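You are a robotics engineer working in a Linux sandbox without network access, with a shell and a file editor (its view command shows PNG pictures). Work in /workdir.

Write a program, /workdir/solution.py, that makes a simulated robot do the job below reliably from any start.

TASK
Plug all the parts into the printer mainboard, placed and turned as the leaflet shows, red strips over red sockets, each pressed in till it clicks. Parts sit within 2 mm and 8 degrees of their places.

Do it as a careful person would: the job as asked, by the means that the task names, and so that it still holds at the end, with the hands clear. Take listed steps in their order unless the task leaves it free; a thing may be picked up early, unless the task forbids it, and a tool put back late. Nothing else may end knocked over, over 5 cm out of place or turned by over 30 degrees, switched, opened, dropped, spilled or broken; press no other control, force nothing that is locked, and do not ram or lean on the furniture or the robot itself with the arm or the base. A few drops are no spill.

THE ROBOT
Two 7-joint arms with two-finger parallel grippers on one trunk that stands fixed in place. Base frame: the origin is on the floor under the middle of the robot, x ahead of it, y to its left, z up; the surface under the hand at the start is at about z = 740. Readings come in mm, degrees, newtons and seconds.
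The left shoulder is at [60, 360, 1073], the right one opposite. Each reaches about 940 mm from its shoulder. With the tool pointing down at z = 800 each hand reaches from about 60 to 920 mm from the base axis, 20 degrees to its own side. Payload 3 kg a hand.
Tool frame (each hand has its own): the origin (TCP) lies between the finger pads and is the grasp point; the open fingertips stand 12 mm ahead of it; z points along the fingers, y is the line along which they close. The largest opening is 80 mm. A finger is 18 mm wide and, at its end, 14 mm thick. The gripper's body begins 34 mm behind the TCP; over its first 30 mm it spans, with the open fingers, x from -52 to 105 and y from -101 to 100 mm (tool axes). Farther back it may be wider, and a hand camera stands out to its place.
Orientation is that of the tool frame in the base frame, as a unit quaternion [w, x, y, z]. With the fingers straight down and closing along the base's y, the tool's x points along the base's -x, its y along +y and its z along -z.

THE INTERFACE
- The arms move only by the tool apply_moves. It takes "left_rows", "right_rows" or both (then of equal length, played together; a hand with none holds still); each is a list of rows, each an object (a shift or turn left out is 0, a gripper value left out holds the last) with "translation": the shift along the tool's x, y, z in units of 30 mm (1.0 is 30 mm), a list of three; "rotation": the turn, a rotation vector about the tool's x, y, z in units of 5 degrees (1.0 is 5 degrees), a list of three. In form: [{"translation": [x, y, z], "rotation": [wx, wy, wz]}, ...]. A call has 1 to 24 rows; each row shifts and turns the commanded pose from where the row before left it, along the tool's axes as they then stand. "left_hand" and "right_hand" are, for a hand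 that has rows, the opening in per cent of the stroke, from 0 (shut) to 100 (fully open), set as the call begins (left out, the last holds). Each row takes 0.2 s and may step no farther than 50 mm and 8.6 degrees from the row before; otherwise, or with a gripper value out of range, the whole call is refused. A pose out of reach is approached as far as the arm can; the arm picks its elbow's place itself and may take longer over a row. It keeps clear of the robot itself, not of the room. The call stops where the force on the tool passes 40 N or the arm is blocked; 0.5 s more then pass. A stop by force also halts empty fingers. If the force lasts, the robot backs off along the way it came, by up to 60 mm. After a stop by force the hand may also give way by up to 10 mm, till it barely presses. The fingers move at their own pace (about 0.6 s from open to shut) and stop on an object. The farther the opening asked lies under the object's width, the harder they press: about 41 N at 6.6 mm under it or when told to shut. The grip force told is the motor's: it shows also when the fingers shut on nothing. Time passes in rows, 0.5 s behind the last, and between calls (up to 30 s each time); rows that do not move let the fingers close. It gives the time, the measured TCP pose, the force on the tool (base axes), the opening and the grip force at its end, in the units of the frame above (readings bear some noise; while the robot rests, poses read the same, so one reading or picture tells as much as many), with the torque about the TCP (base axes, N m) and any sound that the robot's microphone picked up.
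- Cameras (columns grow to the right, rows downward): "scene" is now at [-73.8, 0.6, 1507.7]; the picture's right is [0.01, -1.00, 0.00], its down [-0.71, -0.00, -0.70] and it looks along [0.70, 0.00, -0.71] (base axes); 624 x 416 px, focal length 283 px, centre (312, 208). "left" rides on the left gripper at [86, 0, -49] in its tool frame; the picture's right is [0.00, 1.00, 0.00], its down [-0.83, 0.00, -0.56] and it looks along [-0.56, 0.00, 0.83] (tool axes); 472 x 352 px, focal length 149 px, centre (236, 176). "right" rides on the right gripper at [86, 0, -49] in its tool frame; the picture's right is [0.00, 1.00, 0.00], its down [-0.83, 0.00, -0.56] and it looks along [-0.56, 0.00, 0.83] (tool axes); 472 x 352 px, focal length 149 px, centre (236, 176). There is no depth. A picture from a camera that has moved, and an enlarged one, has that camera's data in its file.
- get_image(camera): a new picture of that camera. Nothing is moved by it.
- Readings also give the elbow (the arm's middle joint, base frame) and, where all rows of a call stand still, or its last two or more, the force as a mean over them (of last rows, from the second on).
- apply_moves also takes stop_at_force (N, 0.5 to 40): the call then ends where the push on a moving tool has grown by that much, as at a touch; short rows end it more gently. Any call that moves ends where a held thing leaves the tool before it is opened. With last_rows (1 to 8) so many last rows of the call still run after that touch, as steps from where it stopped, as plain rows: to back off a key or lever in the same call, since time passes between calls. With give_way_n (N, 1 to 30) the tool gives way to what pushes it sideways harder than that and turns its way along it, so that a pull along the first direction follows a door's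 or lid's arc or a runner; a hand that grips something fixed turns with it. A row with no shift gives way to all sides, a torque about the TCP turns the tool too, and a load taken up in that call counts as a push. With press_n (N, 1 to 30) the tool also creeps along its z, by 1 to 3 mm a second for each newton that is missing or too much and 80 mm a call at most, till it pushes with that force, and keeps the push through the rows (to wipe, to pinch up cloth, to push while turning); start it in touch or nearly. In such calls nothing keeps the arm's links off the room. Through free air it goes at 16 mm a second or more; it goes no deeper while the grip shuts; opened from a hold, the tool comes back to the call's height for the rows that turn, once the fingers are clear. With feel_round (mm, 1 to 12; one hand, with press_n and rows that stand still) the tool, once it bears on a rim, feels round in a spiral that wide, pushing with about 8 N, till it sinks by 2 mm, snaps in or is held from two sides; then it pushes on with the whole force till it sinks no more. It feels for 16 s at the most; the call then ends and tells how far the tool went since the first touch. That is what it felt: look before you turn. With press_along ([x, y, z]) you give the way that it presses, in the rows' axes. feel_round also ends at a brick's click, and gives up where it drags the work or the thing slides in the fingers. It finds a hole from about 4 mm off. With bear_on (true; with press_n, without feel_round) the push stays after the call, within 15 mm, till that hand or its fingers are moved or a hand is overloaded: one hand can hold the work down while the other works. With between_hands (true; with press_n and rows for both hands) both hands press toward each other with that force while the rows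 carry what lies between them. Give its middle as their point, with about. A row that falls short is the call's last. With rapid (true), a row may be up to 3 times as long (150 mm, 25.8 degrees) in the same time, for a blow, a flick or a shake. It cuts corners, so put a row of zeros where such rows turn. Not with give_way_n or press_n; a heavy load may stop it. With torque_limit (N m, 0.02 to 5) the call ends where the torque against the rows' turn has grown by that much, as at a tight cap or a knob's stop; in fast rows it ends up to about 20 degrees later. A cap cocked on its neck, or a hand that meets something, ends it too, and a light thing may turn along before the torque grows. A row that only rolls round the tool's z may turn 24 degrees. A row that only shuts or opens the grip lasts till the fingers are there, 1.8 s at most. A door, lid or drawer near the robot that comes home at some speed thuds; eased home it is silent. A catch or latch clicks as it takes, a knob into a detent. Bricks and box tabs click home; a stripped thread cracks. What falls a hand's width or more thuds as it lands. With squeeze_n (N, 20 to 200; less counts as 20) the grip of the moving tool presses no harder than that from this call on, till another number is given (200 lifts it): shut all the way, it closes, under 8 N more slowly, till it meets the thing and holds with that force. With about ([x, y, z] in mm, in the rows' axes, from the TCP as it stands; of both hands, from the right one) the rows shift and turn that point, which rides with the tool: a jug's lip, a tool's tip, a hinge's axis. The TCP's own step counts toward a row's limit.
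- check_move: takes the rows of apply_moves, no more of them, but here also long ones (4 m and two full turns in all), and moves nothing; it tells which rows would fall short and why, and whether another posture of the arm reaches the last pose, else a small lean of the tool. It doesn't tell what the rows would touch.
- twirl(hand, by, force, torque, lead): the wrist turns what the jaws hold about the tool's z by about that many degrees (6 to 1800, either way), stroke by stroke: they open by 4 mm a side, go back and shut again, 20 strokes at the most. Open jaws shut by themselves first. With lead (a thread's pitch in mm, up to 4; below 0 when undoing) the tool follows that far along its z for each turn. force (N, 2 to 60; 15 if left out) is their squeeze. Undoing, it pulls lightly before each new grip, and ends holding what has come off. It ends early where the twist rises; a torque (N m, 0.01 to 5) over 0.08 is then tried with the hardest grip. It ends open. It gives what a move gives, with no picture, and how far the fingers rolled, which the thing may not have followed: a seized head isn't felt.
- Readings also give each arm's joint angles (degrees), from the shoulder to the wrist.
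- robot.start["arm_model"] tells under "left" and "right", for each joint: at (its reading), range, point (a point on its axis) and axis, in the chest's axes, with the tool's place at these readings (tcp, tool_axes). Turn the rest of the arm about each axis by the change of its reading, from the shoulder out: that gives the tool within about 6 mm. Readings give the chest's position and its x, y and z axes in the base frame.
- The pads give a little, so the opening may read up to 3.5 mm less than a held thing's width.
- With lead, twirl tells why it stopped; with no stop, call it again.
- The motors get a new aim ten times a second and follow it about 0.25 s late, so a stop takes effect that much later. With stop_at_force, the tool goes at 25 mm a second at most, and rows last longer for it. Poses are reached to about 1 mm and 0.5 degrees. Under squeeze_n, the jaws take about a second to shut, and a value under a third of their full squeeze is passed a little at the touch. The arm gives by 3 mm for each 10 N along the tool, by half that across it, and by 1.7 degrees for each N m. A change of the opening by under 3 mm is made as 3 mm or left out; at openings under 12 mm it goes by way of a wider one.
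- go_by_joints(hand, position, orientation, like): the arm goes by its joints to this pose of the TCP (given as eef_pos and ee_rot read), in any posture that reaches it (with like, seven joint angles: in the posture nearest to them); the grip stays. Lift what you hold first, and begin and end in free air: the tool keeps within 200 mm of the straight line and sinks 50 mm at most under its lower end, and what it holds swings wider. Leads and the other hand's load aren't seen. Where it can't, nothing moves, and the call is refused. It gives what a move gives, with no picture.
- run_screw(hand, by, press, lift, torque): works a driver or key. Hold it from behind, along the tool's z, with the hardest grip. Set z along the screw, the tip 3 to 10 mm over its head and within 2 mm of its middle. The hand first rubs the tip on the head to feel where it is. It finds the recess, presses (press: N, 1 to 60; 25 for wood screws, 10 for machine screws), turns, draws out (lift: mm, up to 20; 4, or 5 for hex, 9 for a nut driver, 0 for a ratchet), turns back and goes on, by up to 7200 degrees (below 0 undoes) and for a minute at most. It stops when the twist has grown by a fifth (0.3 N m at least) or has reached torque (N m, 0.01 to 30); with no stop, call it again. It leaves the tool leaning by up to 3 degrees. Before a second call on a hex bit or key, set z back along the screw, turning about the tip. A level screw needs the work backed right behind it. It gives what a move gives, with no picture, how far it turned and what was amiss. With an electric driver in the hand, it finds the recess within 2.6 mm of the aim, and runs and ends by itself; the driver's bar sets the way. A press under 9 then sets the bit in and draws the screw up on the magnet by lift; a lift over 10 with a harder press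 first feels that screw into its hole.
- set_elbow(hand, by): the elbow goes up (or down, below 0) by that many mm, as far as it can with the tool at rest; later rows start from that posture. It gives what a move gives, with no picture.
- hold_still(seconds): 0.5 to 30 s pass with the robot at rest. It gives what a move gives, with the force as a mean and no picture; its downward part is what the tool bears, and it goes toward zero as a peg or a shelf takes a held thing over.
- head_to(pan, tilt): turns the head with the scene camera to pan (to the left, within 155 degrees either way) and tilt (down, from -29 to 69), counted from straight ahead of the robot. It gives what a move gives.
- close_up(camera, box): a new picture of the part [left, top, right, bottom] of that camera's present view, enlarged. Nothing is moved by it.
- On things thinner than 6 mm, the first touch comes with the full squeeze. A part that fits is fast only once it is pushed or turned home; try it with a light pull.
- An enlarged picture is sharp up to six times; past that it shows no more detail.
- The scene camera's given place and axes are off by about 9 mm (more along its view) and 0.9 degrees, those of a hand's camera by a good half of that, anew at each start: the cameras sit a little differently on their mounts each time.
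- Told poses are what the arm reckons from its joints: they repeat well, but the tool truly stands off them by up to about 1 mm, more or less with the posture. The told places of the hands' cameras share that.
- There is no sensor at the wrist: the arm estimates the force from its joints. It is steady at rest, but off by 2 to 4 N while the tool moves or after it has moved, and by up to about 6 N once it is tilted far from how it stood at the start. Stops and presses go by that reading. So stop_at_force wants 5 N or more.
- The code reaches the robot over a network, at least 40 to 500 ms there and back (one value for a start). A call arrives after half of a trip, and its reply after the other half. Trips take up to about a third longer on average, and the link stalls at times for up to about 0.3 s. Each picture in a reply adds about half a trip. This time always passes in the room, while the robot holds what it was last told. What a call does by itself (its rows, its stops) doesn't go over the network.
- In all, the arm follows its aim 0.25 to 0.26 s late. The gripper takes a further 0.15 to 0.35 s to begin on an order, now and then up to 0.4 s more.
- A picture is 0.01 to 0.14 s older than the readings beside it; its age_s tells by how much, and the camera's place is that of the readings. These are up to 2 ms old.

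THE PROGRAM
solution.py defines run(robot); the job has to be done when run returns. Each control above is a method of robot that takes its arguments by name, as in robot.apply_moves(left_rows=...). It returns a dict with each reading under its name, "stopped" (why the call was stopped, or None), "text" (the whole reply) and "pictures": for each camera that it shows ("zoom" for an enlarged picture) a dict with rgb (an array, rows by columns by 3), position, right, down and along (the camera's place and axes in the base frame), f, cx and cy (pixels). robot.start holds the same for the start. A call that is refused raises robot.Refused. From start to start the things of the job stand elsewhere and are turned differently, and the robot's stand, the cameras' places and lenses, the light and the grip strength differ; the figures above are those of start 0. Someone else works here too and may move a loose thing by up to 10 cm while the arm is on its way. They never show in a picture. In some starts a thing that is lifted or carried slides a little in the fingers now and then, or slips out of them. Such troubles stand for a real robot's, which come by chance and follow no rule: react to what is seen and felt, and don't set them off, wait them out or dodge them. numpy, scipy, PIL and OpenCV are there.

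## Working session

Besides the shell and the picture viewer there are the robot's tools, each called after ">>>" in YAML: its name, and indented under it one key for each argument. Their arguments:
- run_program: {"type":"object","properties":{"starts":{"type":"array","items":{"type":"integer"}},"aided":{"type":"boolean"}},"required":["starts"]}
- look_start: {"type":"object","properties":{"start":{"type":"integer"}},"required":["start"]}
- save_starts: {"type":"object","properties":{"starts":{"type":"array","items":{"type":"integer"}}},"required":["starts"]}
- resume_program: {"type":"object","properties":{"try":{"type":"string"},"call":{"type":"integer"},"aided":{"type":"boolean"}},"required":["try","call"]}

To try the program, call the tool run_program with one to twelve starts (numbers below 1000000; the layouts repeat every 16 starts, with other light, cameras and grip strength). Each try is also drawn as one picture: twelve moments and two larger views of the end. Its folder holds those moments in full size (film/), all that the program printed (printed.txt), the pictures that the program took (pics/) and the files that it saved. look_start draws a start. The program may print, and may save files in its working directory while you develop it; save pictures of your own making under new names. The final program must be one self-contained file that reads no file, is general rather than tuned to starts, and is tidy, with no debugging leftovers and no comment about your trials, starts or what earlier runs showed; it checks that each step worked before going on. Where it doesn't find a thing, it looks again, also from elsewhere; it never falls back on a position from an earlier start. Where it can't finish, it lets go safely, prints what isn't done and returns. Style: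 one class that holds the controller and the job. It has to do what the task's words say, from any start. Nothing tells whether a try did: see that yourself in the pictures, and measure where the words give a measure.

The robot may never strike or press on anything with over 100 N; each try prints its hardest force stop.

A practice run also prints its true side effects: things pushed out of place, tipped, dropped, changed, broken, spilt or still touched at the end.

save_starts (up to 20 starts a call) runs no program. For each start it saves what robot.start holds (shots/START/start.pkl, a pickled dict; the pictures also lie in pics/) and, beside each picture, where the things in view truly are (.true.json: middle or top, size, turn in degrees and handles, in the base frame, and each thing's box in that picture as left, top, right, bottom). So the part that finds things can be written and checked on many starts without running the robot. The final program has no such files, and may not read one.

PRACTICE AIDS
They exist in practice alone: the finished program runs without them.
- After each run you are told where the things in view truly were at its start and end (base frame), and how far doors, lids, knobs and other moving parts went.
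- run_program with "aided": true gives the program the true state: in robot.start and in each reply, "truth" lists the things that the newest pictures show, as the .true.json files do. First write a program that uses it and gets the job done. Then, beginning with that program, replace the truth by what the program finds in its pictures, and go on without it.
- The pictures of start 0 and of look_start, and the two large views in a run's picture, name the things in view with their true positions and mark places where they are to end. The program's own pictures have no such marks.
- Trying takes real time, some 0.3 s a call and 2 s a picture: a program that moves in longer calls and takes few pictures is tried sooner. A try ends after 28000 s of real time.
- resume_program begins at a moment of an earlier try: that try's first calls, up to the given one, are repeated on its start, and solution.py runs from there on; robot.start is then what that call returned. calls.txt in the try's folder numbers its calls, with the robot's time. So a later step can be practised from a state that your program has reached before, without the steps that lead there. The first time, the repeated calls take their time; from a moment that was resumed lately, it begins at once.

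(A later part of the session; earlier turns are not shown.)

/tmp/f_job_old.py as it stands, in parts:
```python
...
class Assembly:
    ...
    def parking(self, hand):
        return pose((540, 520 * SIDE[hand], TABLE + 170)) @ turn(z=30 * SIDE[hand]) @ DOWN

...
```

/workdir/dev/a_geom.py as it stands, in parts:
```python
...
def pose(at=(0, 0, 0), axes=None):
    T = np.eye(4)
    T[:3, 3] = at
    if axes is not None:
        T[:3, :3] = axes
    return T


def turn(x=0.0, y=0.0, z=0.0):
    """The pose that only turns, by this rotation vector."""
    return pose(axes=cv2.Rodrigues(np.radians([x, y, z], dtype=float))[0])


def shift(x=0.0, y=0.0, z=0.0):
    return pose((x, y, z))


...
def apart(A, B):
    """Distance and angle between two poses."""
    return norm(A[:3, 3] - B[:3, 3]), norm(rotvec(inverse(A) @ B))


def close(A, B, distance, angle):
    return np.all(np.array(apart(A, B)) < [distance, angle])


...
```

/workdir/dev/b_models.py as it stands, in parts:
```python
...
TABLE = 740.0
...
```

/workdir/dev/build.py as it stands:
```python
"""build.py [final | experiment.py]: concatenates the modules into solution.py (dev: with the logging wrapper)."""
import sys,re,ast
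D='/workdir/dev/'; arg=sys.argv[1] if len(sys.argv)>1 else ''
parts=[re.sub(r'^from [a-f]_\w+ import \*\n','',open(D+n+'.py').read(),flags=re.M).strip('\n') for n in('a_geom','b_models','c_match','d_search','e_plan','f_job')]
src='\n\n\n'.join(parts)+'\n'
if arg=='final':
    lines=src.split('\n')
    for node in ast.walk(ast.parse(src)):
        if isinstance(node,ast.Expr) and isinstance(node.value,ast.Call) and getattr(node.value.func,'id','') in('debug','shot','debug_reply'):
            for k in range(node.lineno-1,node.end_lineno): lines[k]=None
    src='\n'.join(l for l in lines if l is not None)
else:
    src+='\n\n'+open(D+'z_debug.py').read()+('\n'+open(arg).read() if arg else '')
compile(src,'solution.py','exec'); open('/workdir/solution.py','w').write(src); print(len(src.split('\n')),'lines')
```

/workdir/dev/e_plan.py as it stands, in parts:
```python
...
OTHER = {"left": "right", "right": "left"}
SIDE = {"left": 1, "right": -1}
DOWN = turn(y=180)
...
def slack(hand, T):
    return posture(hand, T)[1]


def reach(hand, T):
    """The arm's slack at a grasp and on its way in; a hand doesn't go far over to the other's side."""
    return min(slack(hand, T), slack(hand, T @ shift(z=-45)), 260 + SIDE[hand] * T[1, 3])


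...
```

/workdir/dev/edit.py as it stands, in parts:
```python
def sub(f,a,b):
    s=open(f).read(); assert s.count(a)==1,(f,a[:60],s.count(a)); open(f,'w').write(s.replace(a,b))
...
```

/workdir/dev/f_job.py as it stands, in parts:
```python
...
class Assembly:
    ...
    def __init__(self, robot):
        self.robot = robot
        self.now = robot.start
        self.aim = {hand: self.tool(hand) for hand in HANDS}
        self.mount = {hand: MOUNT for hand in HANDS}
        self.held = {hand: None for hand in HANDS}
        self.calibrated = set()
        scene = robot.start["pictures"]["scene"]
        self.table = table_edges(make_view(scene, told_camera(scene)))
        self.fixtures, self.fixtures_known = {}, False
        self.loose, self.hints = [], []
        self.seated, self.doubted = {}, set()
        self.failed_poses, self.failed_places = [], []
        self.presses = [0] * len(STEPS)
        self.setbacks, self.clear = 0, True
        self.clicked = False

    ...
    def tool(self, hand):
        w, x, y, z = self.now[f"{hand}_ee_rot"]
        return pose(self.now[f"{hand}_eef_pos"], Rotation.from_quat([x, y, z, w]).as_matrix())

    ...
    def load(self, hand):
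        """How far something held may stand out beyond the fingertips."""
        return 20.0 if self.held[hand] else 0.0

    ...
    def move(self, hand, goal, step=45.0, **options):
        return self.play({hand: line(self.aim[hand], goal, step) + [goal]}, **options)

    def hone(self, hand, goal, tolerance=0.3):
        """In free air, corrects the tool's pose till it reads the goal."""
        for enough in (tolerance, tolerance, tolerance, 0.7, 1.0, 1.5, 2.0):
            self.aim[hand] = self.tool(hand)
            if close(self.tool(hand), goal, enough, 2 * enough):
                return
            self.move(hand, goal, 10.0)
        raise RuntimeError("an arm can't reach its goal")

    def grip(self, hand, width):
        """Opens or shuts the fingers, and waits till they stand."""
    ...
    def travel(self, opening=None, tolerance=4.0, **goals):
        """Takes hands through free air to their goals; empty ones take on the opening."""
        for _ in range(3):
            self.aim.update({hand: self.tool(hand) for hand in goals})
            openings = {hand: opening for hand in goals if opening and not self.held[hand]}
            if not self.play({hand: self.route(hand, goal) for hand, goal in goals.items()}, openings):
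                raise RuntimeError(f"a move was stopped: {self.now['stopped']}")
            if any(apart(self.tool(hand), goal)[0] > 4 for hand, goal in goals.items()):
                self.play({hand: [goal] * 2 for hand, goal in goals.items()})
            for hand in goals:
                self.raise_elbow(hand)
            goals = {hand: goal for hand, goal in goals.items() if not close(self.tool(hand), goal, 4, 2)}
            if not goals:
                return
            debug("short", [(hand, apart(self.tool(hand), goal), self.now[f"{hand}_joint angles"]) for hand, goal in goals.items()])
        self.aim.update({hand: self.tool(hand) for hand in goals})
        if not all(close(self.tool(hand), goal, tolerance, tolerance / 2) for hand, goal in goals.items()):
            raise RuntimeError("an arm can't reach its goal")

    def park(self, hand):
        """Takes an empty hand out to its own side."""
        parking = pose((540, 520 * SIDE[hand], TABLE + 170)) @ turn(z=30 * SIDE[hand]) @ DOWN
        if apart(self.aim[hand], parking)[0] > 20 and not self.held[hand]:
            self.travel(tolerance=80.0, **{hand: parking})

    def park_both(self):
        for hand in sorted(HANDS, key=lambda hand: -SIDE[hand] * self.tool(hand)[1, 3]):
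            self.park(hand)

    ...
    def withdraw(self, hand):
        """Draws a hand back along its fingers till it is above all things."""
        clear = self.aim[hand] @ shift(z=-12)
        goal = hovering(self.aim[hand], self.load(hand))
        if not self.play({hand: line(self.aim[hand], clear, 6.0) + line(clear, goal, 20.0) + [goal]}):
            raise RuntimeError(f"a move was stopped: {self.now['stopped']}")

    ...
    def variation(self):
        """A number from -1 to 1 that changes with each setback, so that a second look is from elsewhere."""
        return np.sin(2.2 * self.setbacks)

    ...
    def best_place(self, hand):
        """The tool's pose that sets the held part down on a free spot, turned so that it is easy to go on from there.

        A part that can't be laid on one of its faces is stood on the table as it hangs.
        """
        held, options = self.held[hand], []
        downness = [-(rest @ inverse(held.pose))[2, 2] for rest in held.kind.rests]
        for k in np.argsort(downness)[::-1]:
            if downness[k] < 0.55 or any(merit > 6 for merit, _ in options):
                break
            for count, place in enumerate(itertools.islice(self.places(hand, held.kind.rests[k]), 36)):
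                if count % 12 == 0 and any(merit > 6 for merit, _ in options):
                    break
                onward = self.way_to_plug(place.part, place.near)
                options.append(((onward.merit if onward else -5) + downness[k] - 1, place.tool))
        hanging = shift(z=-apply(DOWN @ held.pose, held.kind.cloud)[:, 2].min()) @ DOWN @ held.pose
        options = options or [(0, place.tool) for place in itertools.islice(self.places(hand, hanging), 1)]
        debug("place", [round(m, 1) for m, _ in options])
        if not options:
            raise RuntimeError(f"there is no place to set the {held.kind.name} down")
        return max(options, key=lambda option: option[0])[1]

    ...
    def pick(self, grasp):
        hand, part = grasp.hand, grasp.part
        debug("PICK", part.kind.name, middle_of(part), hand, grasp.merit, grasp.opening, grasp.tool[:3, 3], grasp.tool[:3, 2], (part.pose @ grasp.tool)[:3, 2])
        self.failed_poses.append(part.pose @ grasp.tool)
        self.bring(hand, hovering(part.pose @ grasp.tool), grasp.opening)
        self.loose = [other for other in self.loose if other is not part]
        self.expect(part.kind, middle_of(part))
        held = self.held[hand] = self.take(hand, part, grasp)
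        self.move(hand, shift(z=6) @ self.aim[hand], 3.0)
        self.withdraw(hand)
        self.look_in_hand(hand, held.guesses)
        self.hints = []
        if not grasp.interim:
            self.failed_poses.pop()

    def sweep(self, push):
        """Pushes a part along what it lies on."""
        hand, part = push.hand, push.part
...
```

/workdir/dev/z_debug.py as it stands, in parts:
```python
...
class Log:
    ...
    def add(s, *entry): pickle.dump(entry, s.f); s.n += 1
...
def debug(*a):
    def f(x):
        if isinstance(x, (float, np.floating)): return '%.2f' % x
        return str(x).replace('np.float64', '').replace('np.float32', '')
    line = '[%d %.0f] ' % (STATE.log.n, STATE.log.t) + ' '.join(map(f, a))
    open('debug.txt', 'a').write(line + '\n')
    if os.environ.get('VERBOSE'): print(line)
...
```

```bash
cd /workdir; cat dev/e_plan.py
```

```text
from d_search import *
# ---------------------------------------------------------------- the arms, and ways to take hold

HANDS = ("left", "right")
OTHER = {"left": "right", "right": "left"}
SIDE = {"left": 1, "right": -1}
DOWN = turn(y=180)
MOUNT = pose((86, 0, -49), np.array([[0, 1, 0], [-0.82708, 0, -0.56209], [-0.56209, 0, 0.82708]]).T)
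TIP, PAD_BACK, PAD_SIDE = 12.0, -5.6, 8.9
CEILING = TABLE + 48  # nothing but the leaflet stands higher, wherever it may have been moved to
LEANS = (0, -12, 12, -24, 24, -36, 36, -44, 44, -52, 52)
NOWHERE = np.empty((0, 3))
BODY_CLOUD = point_cloud([("", box((-54, -31), 40, (-70, -45))), ("", box((31, 105), 40, (-70, -34))),
                          ("", box(62, 202, (-70, -34)))], 6.0)
FINGER_CLOUD = point_cloud([("", box(2 * PAD_SIDE, span, (-25, TIP))) for span in ((-14.4, -0.1), (0.1, 14.4))], 1.2)


def shoulder(hand):
    return np.array([60.0, 360.0 * SIDE[hand], 1073.0])


def shoulder_distance(point):
    return min(norm((point - shoulder(hand))[:2]) for hand in HANDS)


def posture(hand, T):
    """For the arm with its elbow up: the last joint's roll from mid-range, and the slack to the nearest limit."""
    along, flange = T[:3, 2], T[:3, 3] - 207 * T[:3, 2] - shoulder(hand)
    forearm = radial = unit(flange * [1, 1, 0])
    pitches = []
    for _ in range(5):
        lead = forearm + 0.2 * radial
        out = unit(lead - (lead @ along) * along + 1e-9)
        wrist = flange - 88 * out
        span = norm(wrist)
        fold = np.arccos(min((span ** 2 + 392.8 ** 2 - 326.6 ** 2) / (2 * 392.8 * span), 1))
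        pitches.append(np.arcsin(wrist[2] / span) - fold - np.radians(12.1))
        forearm = unit(wrist * [1, 1, 0]) * np.cos(pitches[-1]) + [0, 0, np.sin(pitches[-1])]
    bend, tilt = np.degrees(np.arccos(np.clip([forearm @ along, -along[2]], -1, 1)))
    backward = np.degrees(np.arctan2(along[2], along @ radial) - pitches[0])
    inward = np.degrees(np.arcsin(np.clip(-SIDE[hand] * np.cross(radial, along)[2], -1, 1)))
    roll = wrap(np.degrees(np.arctan2(out @ T[:3, 1], -out @ T[:3, 0])) - 45 * SIDE[hand])
    return roll, min(712 - span, span - 240, 160 - abs(roll), max(bend - 14, 20 - tilt, 75 - abs(roll)),
                     max(wrap(18 - backward), inward - 30))


def slack(hand, T):
    return posture(hand, T)[1]


def reach(hand, T):
    """The arm's slack at a grasp and on its way in; a hand doesn't go far over to the other's side."""
    return min(slack(hand, T), slack(hand, T @ shift(z=-45)), 260 + SIDE[hand] * T[1, 3])


def nearer_hand(point):
    return "left" if point[1] > 20 else "right"


def line(A, B, step=45.0, roll=0.0):
    """Poses a row apart from A to B, eased at both ends, that on the way roll the last joint by this much."""
    unrolled = B @ turn(z=-roll)

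    def at(share):
        return between(A, unrolled, share) @ turn(z=roll * share)

    angle = 4 * max(apart(at(share), at(share + 0.25))[1] for share in (0, 0.375, 0.75))
    count = int(np.ceil(max(apart(A, B)[0] / step, angle / min(8.0, step), 1e-6)))
    strides = np.array([0.5] + [1.0] * (count - 1) + [0.5]) if count > 1 else np.ones(1)
    return [at(share) for share in np.cumsum(strides) / strides.sum()]


def gripper_boxes(width, opening, load=0.0):
    """The room that the gripper takes while it shuts from the opening to the width, and on its way in.

    Each box is (low x, high x, low y, high y, front z) in the tool's frame; it is mirrored in y and endless backward.
    """
    inner, outer = width / 2, opening / 2
    boxes = [(-9, 9, inner, outer + 14.4, TIP), (-9, 9, inner, outer + 19, PAD_BACK), (-9, 9, inner, outer + 24, -11),
             (-11, 11, inner, outer + 28, -17), (-31, 31, 0, 101, -34), (0, 105, 0, 20, -34), (-53, 0, 0, 20, -44),
             (-52, 52, 0, 52, -70)]
    return boxes + ([(-20, 20, 0, 20, TIP + load)] if load else [])


def headroom(T, boxes, points, margin, floor=TABLE):
    """How far the tool can go on along its z till it meets the floor or one of the points."""
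    x, y, z = apply(inverse(T), points).T
    y = np.abs(y)
    lowest = min(T[2, 3] + min(T[2, 0] * x0, T[2, 0] * x1) - abs(T[2, 1]) * y1 + T[2, 2] * front
                 for x0, x1, _, y1, front in boxes)
    room = (lowest - floor) / max(-T[2, 2], 0.2)
    for x0, x1, y0, y1, front in boxes:
        under = (x > x0 - margin) & (x < x1 + margin) & (y > y0 - margin) & (y < y1 + margin)
        room = min(room, z[under].min(initial=np.inf) - front)
    return room


def hovering(T, load=0.0):
    """The pose back along the tool's z from which a hand goes in to this one."""
    return T @ shift(z=min(headroom(T, gripper_boxes(0, 40, load), NOWHERE, 0, CEILING), -40))


def pinch(local, give=0.9):
    """Of points in the tool's frame: the middle and width of what the pads meet, and the patch that both share.

    give is how much farther the pads may come as the thing turns between them.
    """
    within = local[(np.abs(local[:, 0]) < PAD_SIDE) & (local[:, 2] > PAD_BACK) & (local[:, 2] < TIP)]
    if len(within) < 10:
        return 0.0, 0.0, np.zeros(2)
    low, high = within[:, 1].min(), within[:, 1].max()
    one, two = within[within[:, 1] < low + give][:, ::2], within[within[:, 1] > high - give][:, ::2]
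    return (low + high) / 2, high - low, np.minimum(one.max(0), two.max(0)) - np.maximum(one.min(0), two.min(0))


def make_grasp(part, deepest, points, give=0.9):
    """The grasp that comes as near to the deepest one (in the part's frame) as the surroundings let it, if any."""
    local = apply(inverse(deepest), part.kind.cloud)
    passed = local[(np.abs(local[:, 0]) < PAD_SIDE + 1) & (local[:, 2] < TIP + 0.3), 1]
    if not len(passed):
        return None
    deepest, width, best = deepest @ shift(y=(passed.min() + passed.max()) / 2), np.ptp(passed), None
    for gap, margin in ((4.0, 3.0), (2.5, 1.5), (1.6, 0.7)):
        opening = max(width + 2 * gap, 12.0)
        short = max(0.5 - headroom(part.pose @ deepest, gripper_boxes(width, opening), points, margin), 0)
        if short > 25:
            continue
        T = deepest @ shift(z=-short)
        middle, held, patch = pinch(apply(inverse(T), part.kind.cloud), give)
        merit = np.sqrt(np.prod(np.clip(patch, 0, 7))) + margin
        if patch.min() > 1.2 and patch.max() > 2.5 and abs(middle) < gap - 1 and (best is None or merit > best.merit):
            best = Record(tool=T, opening=opening, width=held, merit=merit, thin=patch[1] < 3)
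        if short == 0:
            break
    return best


def gripped(kind, T):
    """Where a part at this pose in the tool's frame may get to as the fingers shut: squared up by them, or not quite."""
    jaws = T[:3, np.argmax(np.abs(T[1, :3]))]
    middle = apply(T, kind.middle)
    square = Rotation.align_vectors([[0, np.sign(jaws[1]), 0]], [jaws])[0].as_rotvec(degrees=True)
    shares = np.linspace(1, 0, 1 + int(norm(square) / 6))
    poses = [shift(*middle) @ turn(*share * square) @ shift(*-middle) @ T for share in shares]
    return [shift(y=-pinch(apply(U, kind.cloud))[0]) @ U for U in poses]


def top_grips(kind):
    """Tool poses, in the part's frame, that can plug the part in: from its top, shutting along its y."""
    return [shift(z=kind.tips + TIP) @ turn(z=yaw) @ DOWN for yaw in (0, 180)]


def side_grips(kind):
    """Tool poses that hold the part's lower end, with the camera on the pins' side, and leave its top free."""
    corners = [(x, 0, z) for x in (-PAD_SIDE, PAD_SIDE) for z in (PAD_BACK, TIP)]
    for yaw, lean, more in itertools.product((0, 90, 180, 270), (-8, 0, 8, 16, 24, 35, 50, 70, 90), (0, 3, 6)):
        T = turn(z=yaw) @ turn(y=90 - lean) @ shift(z=-4)
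        yield shift(z=kind.split + more - apply(T, corners)[:, 2].max()) @ T


def square_grips(part):
    """Tool poses that shut along one of the part's axes, from above."""
    down = -part.pose[2, :3]
    for jaws in np.vstack([np.eye(3), -np.eye(3)]):
        if abs(jaws @ down) < 0.7:
            along = unit(down - (down @ jaws) * jaws)
            T = pose(part.kind.middle, np.c_[np.cross(jaws, along), jaws, along])
            for lean, offset in itertools.product(LEANS, (0, -4, 4, -8, 8, -12, 12)):
                yield T @ turn(y=lean) @ shift(offset, 0, -4)


def skew_grips(part):
    """Tool poses that shut along any level line, from above."""
    middle = inverse(part.pose) @ pose(apply(part.pose, part.kind.middle))
    for yaw, lean, offset in itertools.product(range(0, 360, 15), (0, -16, 16, -32, 32, -48, 48), (0, -5, 5, -10, 10)):
        yield middle @ turn(z=yaw) @ DOWN @ turn(y=lean) @ shift(offset, 0, -4)


def taking_grasp(kind, held, width, top):
    """The grasp with which the other hand takes a part, held so in fingers this far apart, by its top."""
    level = shift(z=2 * TABLE) @ inverse(held)
    giver = np.vstack([BODY_CLOUD, FINGER_CLOUD + np.sign(FINGER_CLOUD) * [0, width / 2, 0]])
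    return make_grasp(Record(kind=kind, pose=level @ held), top, apply(level, giver))


def handover_pose(giver, held, grip, point, failed):
    """The best pose for a hand to hold a part out at the point, for the other to take with this grip; and its slack."""
    taker = held @ grip
    across = unit([0, 0, 1] - taker[:3, 2])
    down = [0, 0, 1] + taker[:3, 2] + 0.02 * np.array([1, 0, 0])
    down = unit(down - (down @ across) * across)
    wanted = np.array([[0, -SIDE[giver], 0], [0, 0, -1], [SIDE[giver], 0, 0]]).T
    level = pose(axes=wanted @ np.array([across, down, np.cross(across, down)]))
    boxes, options = gripper_boxes(20, 30), []
    for yaw, roll in itertools.product((0, -15, 15, -30, 30), (0, -20, 20, -40, 40)):
        T = turn(z=yaw) @ turn(y=roll) @ level
        T[:3, 3] = point - T[:3, :3] @ held[:3, 3]
        lowest = min(apply(tool, [(x, side * y, z) for x0, x1, _, y, z in boxes for x in (x0, x1) for side in (-1, 1)])[:, 2].min()
                     for tool in (T, T @ taker))
        T[2, 3] += max(TABLE + 60 - lowest, 0)
        spare = min(slack(giver, T), slack(OTHER[giver], T @ taker), slack(OTHER[giver], T @ taker @ shift(z=-40)))
        failures = sum(close(T, U, 40, 25) for U in failed)
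        options.append((min(spare, 15) - 0.1 * np.hypot(yaw, roll) - 12 * failures, spare, T))
        if spare > 15 and not failures:
            break
    return max(options, key=lambda option: option[0])[:0:-1]


def sweeps(part, points):
    """Level pushes with one finger or both that get a part into the open and within easy reach.

    Each has the hand's opening, the tool's poses before and after, and a merit: what the part gains,
    less something for a finger that leans, above all over the part, or that pushes with a corner.
    """
    cloud, middle = apply(part.pose, part.kind.cloud[::3]), middle_of(part)
    low, high = cloud[:, 2].min(), cloud[:, 2].max()
    points = points[points[:, 2] > low + 1]

    def ease(point):
        room = (norm((points - point)[:, :2]) - 0.5 * (points[:, 2] - low)).min(initial=45)
        return room - 1.5 * max(shoulder_distance(point) - 770, 0)

    for course, length in itertools.product(range(0, 360, 30), (20, 40, 70)):
        frame = shift(*middle[:2]) @ turn(z=course)
        own, others = apply(inverse(frame), cloud), apply(inverse(frame), points)
        gain = ease(apply(frame, (length, 0, 0))) - ease(middle)
        lane = np.all((others > [0, own[:, 1].min() + 1, 0]) & (others < own.max(0) + [length, -1, 0]), 1)
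        if gain < 4 or lane.any():
            continue
        for opening, yaw, lean in itertools.product((6, 14, 60), range(0, 360, 30), LEANS):
            both, outer = opening == 6, opening / 2 + 14.4
            if both and yaw % 180:
                continue
            T, boxes = turn(z=yaw) @ DOWN @ turn(y=lean), gripper_boxes(opening, opening)
            tip = apply(T, box(2 * PAD_SIDE, (-outer if both else opening / 2, outer), (TIP - 1, TIP)))
            T[:3, 3] = (own[:, 0].min() - 2 - tip[:, 0].max(), -tip[tip[:, 2] < tip[:, 2].min() + 3, 1].mean(),
                        low + np.clip(0.25 * (high - low), 0.8, 3) - tip[:, 2].min())
            path = [frame @ shift(x) @ T for x in np.linspace(0, length + 2, 2 + length // 15)]
            if headroom(path[0], boxes, cloud, 0.5, 0) > 0 and all(headroom(U, boxes, points, 1.5) > 0 for U in path):
                merit = gain * (1 if both else 0.7 if yaw % 90 == 0 else 0.5) - 30 * T[2, 2] + 25 * min(T[0, 2], 0)
                yield Record(opening=opening, start=path[0], end=path[-1], merit=merit)


def middle_of(part):
    return apply(part.pose, part.kind.middle)


def settled(part, fixtures):
    """The part's pose, put square on the level or into the holder where it is seen to rest."""
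    T, kind = part.pose, part.kind
    for thing in fixtures:
        for own, at in thing.kind.holders:
            for home in (thing.pose @ shift(*at) @ turn(z=yaw) for yaw in (0, 180) if own is kind):
                if close(T, home, 3.5, 6):
                    return home
    rest = min(kind.rests, key=lambda rest: norm(rest[2, :3] - T[2, :3]))
    if norm(rest[2, :3] - T[2, :3]) < np.radians(3):
        level = turn(*np.degrees(np.cross(T[:3, :3] @ rest[2, :3], [0, 0, 1])))
        T = shift(*apply(T, kind.middle)) @ level @ shift(*-apply(T, kind.middle)) @ T
    floors = [TABLE] + [TABLE + thing.kind.floor for thing in fixtures if np.all(
        np.abs(apply(inverse(thing.pose) @ T, kind.middle)[:2]) < thing.kind.half)]
    gap = min(np.array(floors) - apply(T, kind.cloud)[:, 2].min(), key=abs)
    return shift(z=gap if gap > -2 else 0) @ T
```

```bash
cd /workdir; cat solution.py; cat dev/edit.py; cat dev/t_plan.py; cat dev/t_far.py; grep -n "LEAFLET" dev/b_models.py | head; ls /tmp/poses.pkl
```

```text
import numpy as np
from scipy.spatial.transform import Rotation
def show(tag, r, h="right"):
    m=[l[:230] for l in r["text"].split("\n") if l.startswith(h+" hand") or "joints" in l.split(":")[0] and "allow" not in l]
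    print(tag, r["time"], r[h+"_eef_pos"], r[h+"_ee_rot"], r[h+"_joint angles"], r.get("stopped"), m)
def run(robot):
    r = robot.start; show("start", r)
    w,x,y,z = r["right_ee_rot"]; R = Rotation.from_quat([x,y,z,w]).as_matrix()
    r = robot.apply_moves(right_rows=[{"translation": list(R.T @ [0,0,1.0])}]*5 + [{}]); show("up", r)
    q = (Rotation.from_euler("z",-30,degrees=True)*Rotation.from_euler("y",180,degrees=True)).as_quat()
    for pos in ([540,-520,990],[500,-300,990],r["right_eef_pos"]):
        try:
            r = robot.go_by_joints(hand="right", position=list(map(float,pos)), orientation=[float(q[3]),*map(float,q[:3])], like=[13.5, 5.9, 5.7, 118.5, -0.7, 55.5, 19.5]); show("joints", r); break
        except robot.Refused as e: print("refused", e)
    r = robot.apply_moves(right_rows=[{}]*3); show("still", r)
def sub(f,a,b):
    s=open(f).read(); assert s.count(a)==1,(f,a[:60],s.count(a)); open(f,'w').write(s.replace(a,b))
def method(f,name,new,indent='    '):
    """Replaces a whole def (method or function) by new text."""
    import ast
    s=open(f).read(); L=s.split('\n')
    n=[n for n in ast.walk(ast.parse(s)) if isinstance(n,ast.FunctionDef) and n.name==name and n.col_offset==len(indent)]; assert len(n)==1,name
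    L[n[0].lineno-1:n[0].end_lineno+(not new)]=new.strip('\n').split('\n') if new else []; open(f,'w').write('\n'.join(L))
def func(f,name,new): method(f,name,new,'')
from tools import *
from offline import *
import time
j=job('../runs/015_start53'); j.seated={}; j.loose=[]
print(j.table)
for kind in [DRIVER,WIRELESS,RELAY,TERMINAL,FUSES[0],CARD]:
    for rest in kind.rests:
        out=[]
        for yaw in (10,100,190,280):
            part=Record(kind=kind,pose=shift(540,60,TABLE)@turn(z=yaw)@rest); j.loose=[part]
            g=j.way_to_plug(part,j.obstacles(middle_of(part),part)); out.append('%.1f'%g.merit if g else '-')
        print(kind.name[:8],rest[2,:3].round(1),' '.join(out),end=' | ')
    print()
j=job('../runs/015_start51')
part=Record(kind=FUSES[2],pose=None)
for p in j.loose: print(p.kind.name,middle_of(p))
import sys,time,pickle
from tools import *
import offline
from f_job import *
j=offline.job('/workdir/runs/021_start101'); j.seated.pop(11,None)
k=offline.K['red fuse']; P=pickle.load(open('/tmp/fuse.pkl','rb'))
for d in ((0,0),(24,41),(40,100)):
  for yaw in (0,30,60):
    f=Record(kind=k,pose=shift(*d)@shift(922,306)@turn(z=yaw)@shift(-922,-306)@P); j.loose=[f]; out=[]
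    for _ in range(3):
        t=time.time(); g=j.best_grasp(f)
        if g and g.merit>=0.5: out.append('GRASP %.1f'%g.merit); break
        p=j.best_sweep(f)
        if not p: out.append('none; grasp %s'%(g and round(g.merit,1))); break
        out.append('sweep %d %s z%s %.0fs'%(p.opening,(p.end-p.start)[:2,3].round(),p.start[:3,2].round(1),time.time()-t)); f.pose=shift(*(p.end-p.start)[:3,3])@f.pose
    print(d,yaw,out)
167:BOARD, LEAFLET = make_board(), make_leaflet()
/tmp/poses.pkl
```

```bash
cd /workdir/dev; cat > /tmp/e1.py <<'EOF'
from edit import *
f='f_job.py'
sub(f,'''        self.calibrated = set()
''','''        self.calibrated, self.caught = set(), set()
''')
sub(f,'''            self.move(hand, goal, 10.0)
        raise RuntimeError("an arm can't reach its goal")
''','''            self.move(hand, goal, 10.0)
        self.caught.add(hand)
        raise RuntimeError("an arm can't reach its goal")
''')
sub(f,'''        if not all(close(self.tool(hand), goal, tolerance, tolerance / 2) for hand, goal in goals.items()):
            raise RuntimeError("an arm can't reach its goal")
''','''        short = {hand for hand, goal in goals.items() if not close(self.tool(hand), goal, tolerance, tolerance / 2)}
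        if short:
            self.caught |= short
            raise RuntimeError("an arm can't reach its goal")

    def unwind(self, hand):
        """Takes an arm that is caught at the ends of its joints up, and back to the posture that it began with."""
        self.aim[hand] = self.tool(hand)
        self.move(hand, shift(z=max(TABLE + 260 - self.aim[hand][2, 3], 0)) @ self.aim[hand])
        goal = shift(-40 + 40 * self.variation(), 0, 110) @ parking(hand)
        x, y, z, w = map(float, Rotation.from_matrix(goal[:3, :3]).as_quat())
        self.now = self.robot.go_by_joints(hand=hand, position=goal[:3, 3].tolist(), orientation=[w, x, y, z],
                                           like=list(self.robot.start[f"{hand}_joint angles"]))
        self.aim[hand] = self.tool(hand)
        debug("UNWOUND", hand, self.now[f"{hand}_joint angles"], self.now["stopped"])
''')
sub(f,'''        parking = pose((540, 520 * SIDE[hand], TABLE + 170)) @ turn(z=30 * SIDE[hand]) @ DOWN
        if apart(self.aim[hand], parking)[0] > 20 and not self.held[hand]:
            self.travel(tolerance=80.0, **{hand: parking})
''','''        if apart(self.aim[hand], parking(hand))[0] > 20 and not self.held[hand]:
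            self.travel(tolerance=80.0, **{hand: parking(hand)})
''')
sub(f,'''                self.withdraw(hand)
        self.park_both()
''','''                self.withdraw(hand)
        while self.caught:
            hand = self.caught.pop()
            if not self.caught:
                self.park(OTHER[hand])
            self.unwind(hand)
        self.park_both()
''')
sub(f,'''                options.append(((onward.merit if onward else -5) + downness[k] - 1, place.tool))
''','''                comfort = min(reach(hand, place.tool), 25) / 25
                options.append(((onward.merit if onward else -5) + downness[k] + comfort - 2, place.tool))
''')
sub('e_plan.py','''def shoulder_distance(point):''','''def parking(hand):
    return pose((540, 520 * SIDE[hand], TABLE + 170)) @ turn(z=30 * SIDE[hand]) @ DOWN


def shoulder_distance(point):''')
EOF
PYTHONPATH=. python3 /tmp/e1.py && cd .. && python3 dev/build.py; cd dev; time python3 t_plan.py 2>&1 | head -20; python3 -c "
import pickle; d=pickle.load(open('/tmp/poses.pkl','rb')); print(type(d),len(d)); print(d[0] if isinstance(d,list) else list(d)[:3])"; grep -n "def make_leaflet" -A16 b_models.py
```

```text
2057 lines
namespace(near=np.float64(380.0), right=np.float64(-605.0), left=np.float64(615.0))
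stepper  [ 1.   0.  -0.3] 11.5 11.5 11.5 11.1 | stepper  [ 0.   1.  -0.3] 11.4 11.3 11.0 11.4 | stepper  [0. 0. 1.] 16.0 15.6 16.0 16.0 | stepper  [-0.  0. -1.] 11.0 11.0 11.0 11.0 | stepper  [-0.  -1.  -0.3] 11.1 11.5 11.5 11.5 | stepper  [-1.   0.  -0.3] 11.5 11.1 11.5 11.5 | 
wireless [0.  0.7 0.7] - - - - | wireless [0. 0. 1.] 12.2 10.9 12.2 12.2 | wireless [-0.  0. -1.] 7.7 7.7 7.7 7.7 | 
heater r [1. 0. 0.] 11.2 11.2 11.1 10.8 | heater r [0. 1. 0.] 11.4 11.1 11.0 11.4 | heater r [0. 0. 1.] 16.0 16.0 16.0 16.0 | heater r [-0.  0. -1.] 11.1 11.1 11.1 11.1 | heater r [-0. -1.  0.] 11.0 11.4 11.4 11.1 | heater r [-1.  0.  0.] 11.1 10.8 11.2 11.2 | 
terminal [1. 0. 0.] 11.1 9.7 11.1 11.1 | terminal [0. 1. 0.] 5.3 11.1 11.1 11.1 | terminal [0. 0. 1.] 16.0 16.0 16.0 16.0 | terminal [-0.  0. -1.] 11.1 11.1 11.1 11.1 | terminal [-0. -1.  0.] 11.1 11.1 5.4 11.1 | terminal [-1.  0.  0.] 11.1 11.1 11.1 9.7 | 
yellow f [1. 0. 0.] 10.2 10.2 10.2 9.9 | yellow f [0. 1. 0.] 8.4 8.4 8.0 8.4 | yellow f [-0.  0. -1.] 10.2 10.2 10.2 10.2 | yellow f [-0. -1.  0.] 8.0 8.4 8.4 8.4 | yellow f [-1.  0.  0.] 10.2 9.9 10.2 10.2 | 
memory c [0. 1. 0.] 7.8 7.8 7.4 7.8 | memory c [-0. -1.  0.] 7.5 7.8 7.8 7.8 | 
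terminal block [323.02  20.58 752.02]
red fuse [830.18 302.23 742.38]
<class 'list'> 23371
('016_start56', 1, 'left', array([[-9.999980e-01,  1.999998e-03,  0.000000e+00,  4.798000e+02],
       [ 1.999998e-03,  9.999980e-01,  0.000000e+00,  1.808000e+02],
       [ 0.000000e+00,  0.000000e+00, -1.000000e+00,  1.030000e+03],
       [ 0.000000e+00,  0.000000e+00,  0.000000e+00,  1.000000e+00]]), array([ 16.4, -12.8,   6.6, 139.3,   1.8,  53.4,  21.6]), array([  67.1,  348. , 1398.9]), [])
151:def make_leaflet():
152-    def sheet(outline, front, back):
153-        return apply(shift(z=5) @ turn(x=-30), [(u, y, v) for u, v in outline for y in (front, back)])
154-
155-    paper = [("grey", sheet(itertools.product((-210, 210), (0, 298)), 0, 8))]
156-    dark = [[(72, 11), (72, 80), (179, 80), (179, 11)], [(-88, 33), (-70, 87), (37, 65), (18, 11)],
157-            [(-197, 204), (-183, 242), (-105, 226), (-116, 187)]]
158-    pale = [[(-200, 28), (-200, 74), (-103, 65), (-118, 10)], [(-70, 100), (-52, 161), (200, 161), (200, 96)],
159-            [(-100, 195), (-83, 244), (200, 238), (200, 182)]]
160-    stand = [("grey", box(420, (0, 193), (0, 3)))]
161-    leaflet = make_fixture("leaflet", paper + [("dark", sheet(outline, -0.1, 0)) for outline in dark],
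162-                           [("pale", sheet(outline, -0.1, 0)) for outline in pale], spacing=6.0)
163-    leaflet.cloud = point_cloud(stand + [("", sheet(itertools.product((-212, 212), (0, 301)), -2, 10))], 6.0)
164-    return leaflet
165-
166-
167-BOARD, LEAFLET = make_board(), make_leaflet()
real	0m7.327s
user	0m7.046s
sys	0m0.384s
```

```bash
cd /workdir/dev; cat > /tmp/e2.py <<'EOF'
from edit import *
f='f_job.py'
sub(f,'''            hand = self.caught.pop()
            if not self.caught:
                self.park(OTHER[hand])
            self.unwind(hand)
''','''            self.unwind(self.caught.pop())
''')
EOF
PYTHONPATH=. python3 /tmp/e2.py; cat > /tmp/chk.py <<'EOF'
import pickle,collections
from f_job import *
d=pickle.load(open('/tmp/poses.pkl','rb'))
c=collections.Counter(); ex={}
for run,k,hand,T,q,e,_ in d[::3]:
    s=slack(hand,T)
    if s<0:
        key=(run,hand,tuple((T[:3,3]/60).round()))
        c[key]+=1; ex[key]=(k,round(s),T[:3,3].round(),T[:3,2].round(2),q)
print(len(d)//3,sum(c.values()))
for key,n in c.most_common(14): print(key[:2],n,*ex[key])
EOF
PYTHONPATH=. python3 /tmp/chk.py | cut -c1-200
```

```text
Traceback (most recent call last):
  File "/tmp/chk.py", line 2, in <module>
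    from f_job import *
  File "/workdir/dev/f_job.py", line 1, in <module>
    from e_plan import *
  File "/workdir/dev/e_plan.py", line 1, in <module>
    from d_search import *
  File "/workdir/dev/d_search.py", line 1, in <module>
    from b_models import *
  File "/workdir/dev/b_models.py", line 1, in <module>
    from a_geom import *
  File "/workdir/dev/a_geom.py", line 8, in <module>
    import cv2
ModuleNotFoundError: No module named 'cv2'
```

```bash
cd /workdir/dev; echo "PP=$PYTHONPATH"; PYTHONPATH=.:$PYTHONPATH python3 /tmp/chk.py 2>&1 | cut -c1-200 | head -20
```

```text
7790 1206
('019_start85', 'left') 599 3964 -17 [500. 199. 802.] [ 0.58  0.01 -0.81] [  66.2   35.1  -37.8  155.3    2.6  -33.2 -143.1]
('019_start85', 'left') 507 3961 -17 [491. 199. 812.] [ 0.58  0.01 -0.81] [  68.7   32.9  -39.5  157.4    3.4  -32.6 -143.9]
('016_start56', 'right') 62 697 -3 [618. -74. 780.] [-0.   -0.01 -1.  ] [ 2.770e+01  3.910e+01 -5.000e-01  1.082e+02 -1.000e-01  3.300e+01
  1.174e+02]
('016_start56', 'right') 10 700 -3 [617. -73. 822.] [-0.   -0.01 -1.  ] [ 36.   34.3  -8.9 109.4   7.7  37.1 112.4]
('016_start67', 'left') 3 609 -1 [432. 291. 760.] [-0.18  0.36 -0.91] [  -4.7   22.6   17.1  144.2  -43.2   38.1 -192.5]
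('016_start69', 'left') 3 544 -3 [543.  50. 758.] [ 0.58 -0.   -0.81] [  78.8   50.8  -41.9  132.4   -8.9  -17.4 -115.1]
('017_start70', 'left') 3 1521 -1 [428.  20. 759.] [ 0.2  -0.35 -0.92] [ 10.3  38.1  35.5 142.   34.4 -20.4 -59.1]
('019_start82', 'left') 3 598 0 [710. 223. 771.] [ 0.09 -0.06 -0.99] [ -14.1   48.3   26.7  101.7  -32.8   32.  -182.6]
('019_start88', 'left') 3 902 -2 [408.  62. 802.] [ 0.35 -0.2  -0.91] [  19.2   21.7   12.2  137.5 -121.6    5.3  -59.7]
('016_start67', 'left') 2 829 -29 [362.  72. 803.] [ 0.52 -0.31 -0.8 ] [  16.5   15.7   23.7  148.3 -151.9   22.4  -22.1]
('017_start81', 'right') 2 361 -12 [376. -75. 812.] [ 0.27  0.4  -0.88] [  2.8  24.3  35.6 162.3   6.  -29.4 113.9]
('019_start82', 'right') 2 468 -5 [375. -64. 802.] [ 0.36  0.2  -0.91] [ 59.6  21.   -9.7 159.4  13.6 -23.5   8. ]
('016_start67', 'left') 1 826 -31 [394.  54. 756.] [ 0.52 -0.31 -0.8 ] [  17.3   27.7   21.3  140.  -153.9   26.2  -24.3]
('017_start81', 'right') 1 358 -16 [390. -53. 764.] [ 0.27  0.4  -0.88] [ 17.2  34.5  21.5 154.2   1.7 -33.3 118. ]
```

```bash
cd /workdir; python3 dev/build.py; free -g | head -2; df -h /workdir | tail -1
```

```text
2054 lines
               total        used        free      shared  buff/cache   available
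Mem:               3           0           2           0           0           3
/dev/vda        252G   19G   63G  23% /
```

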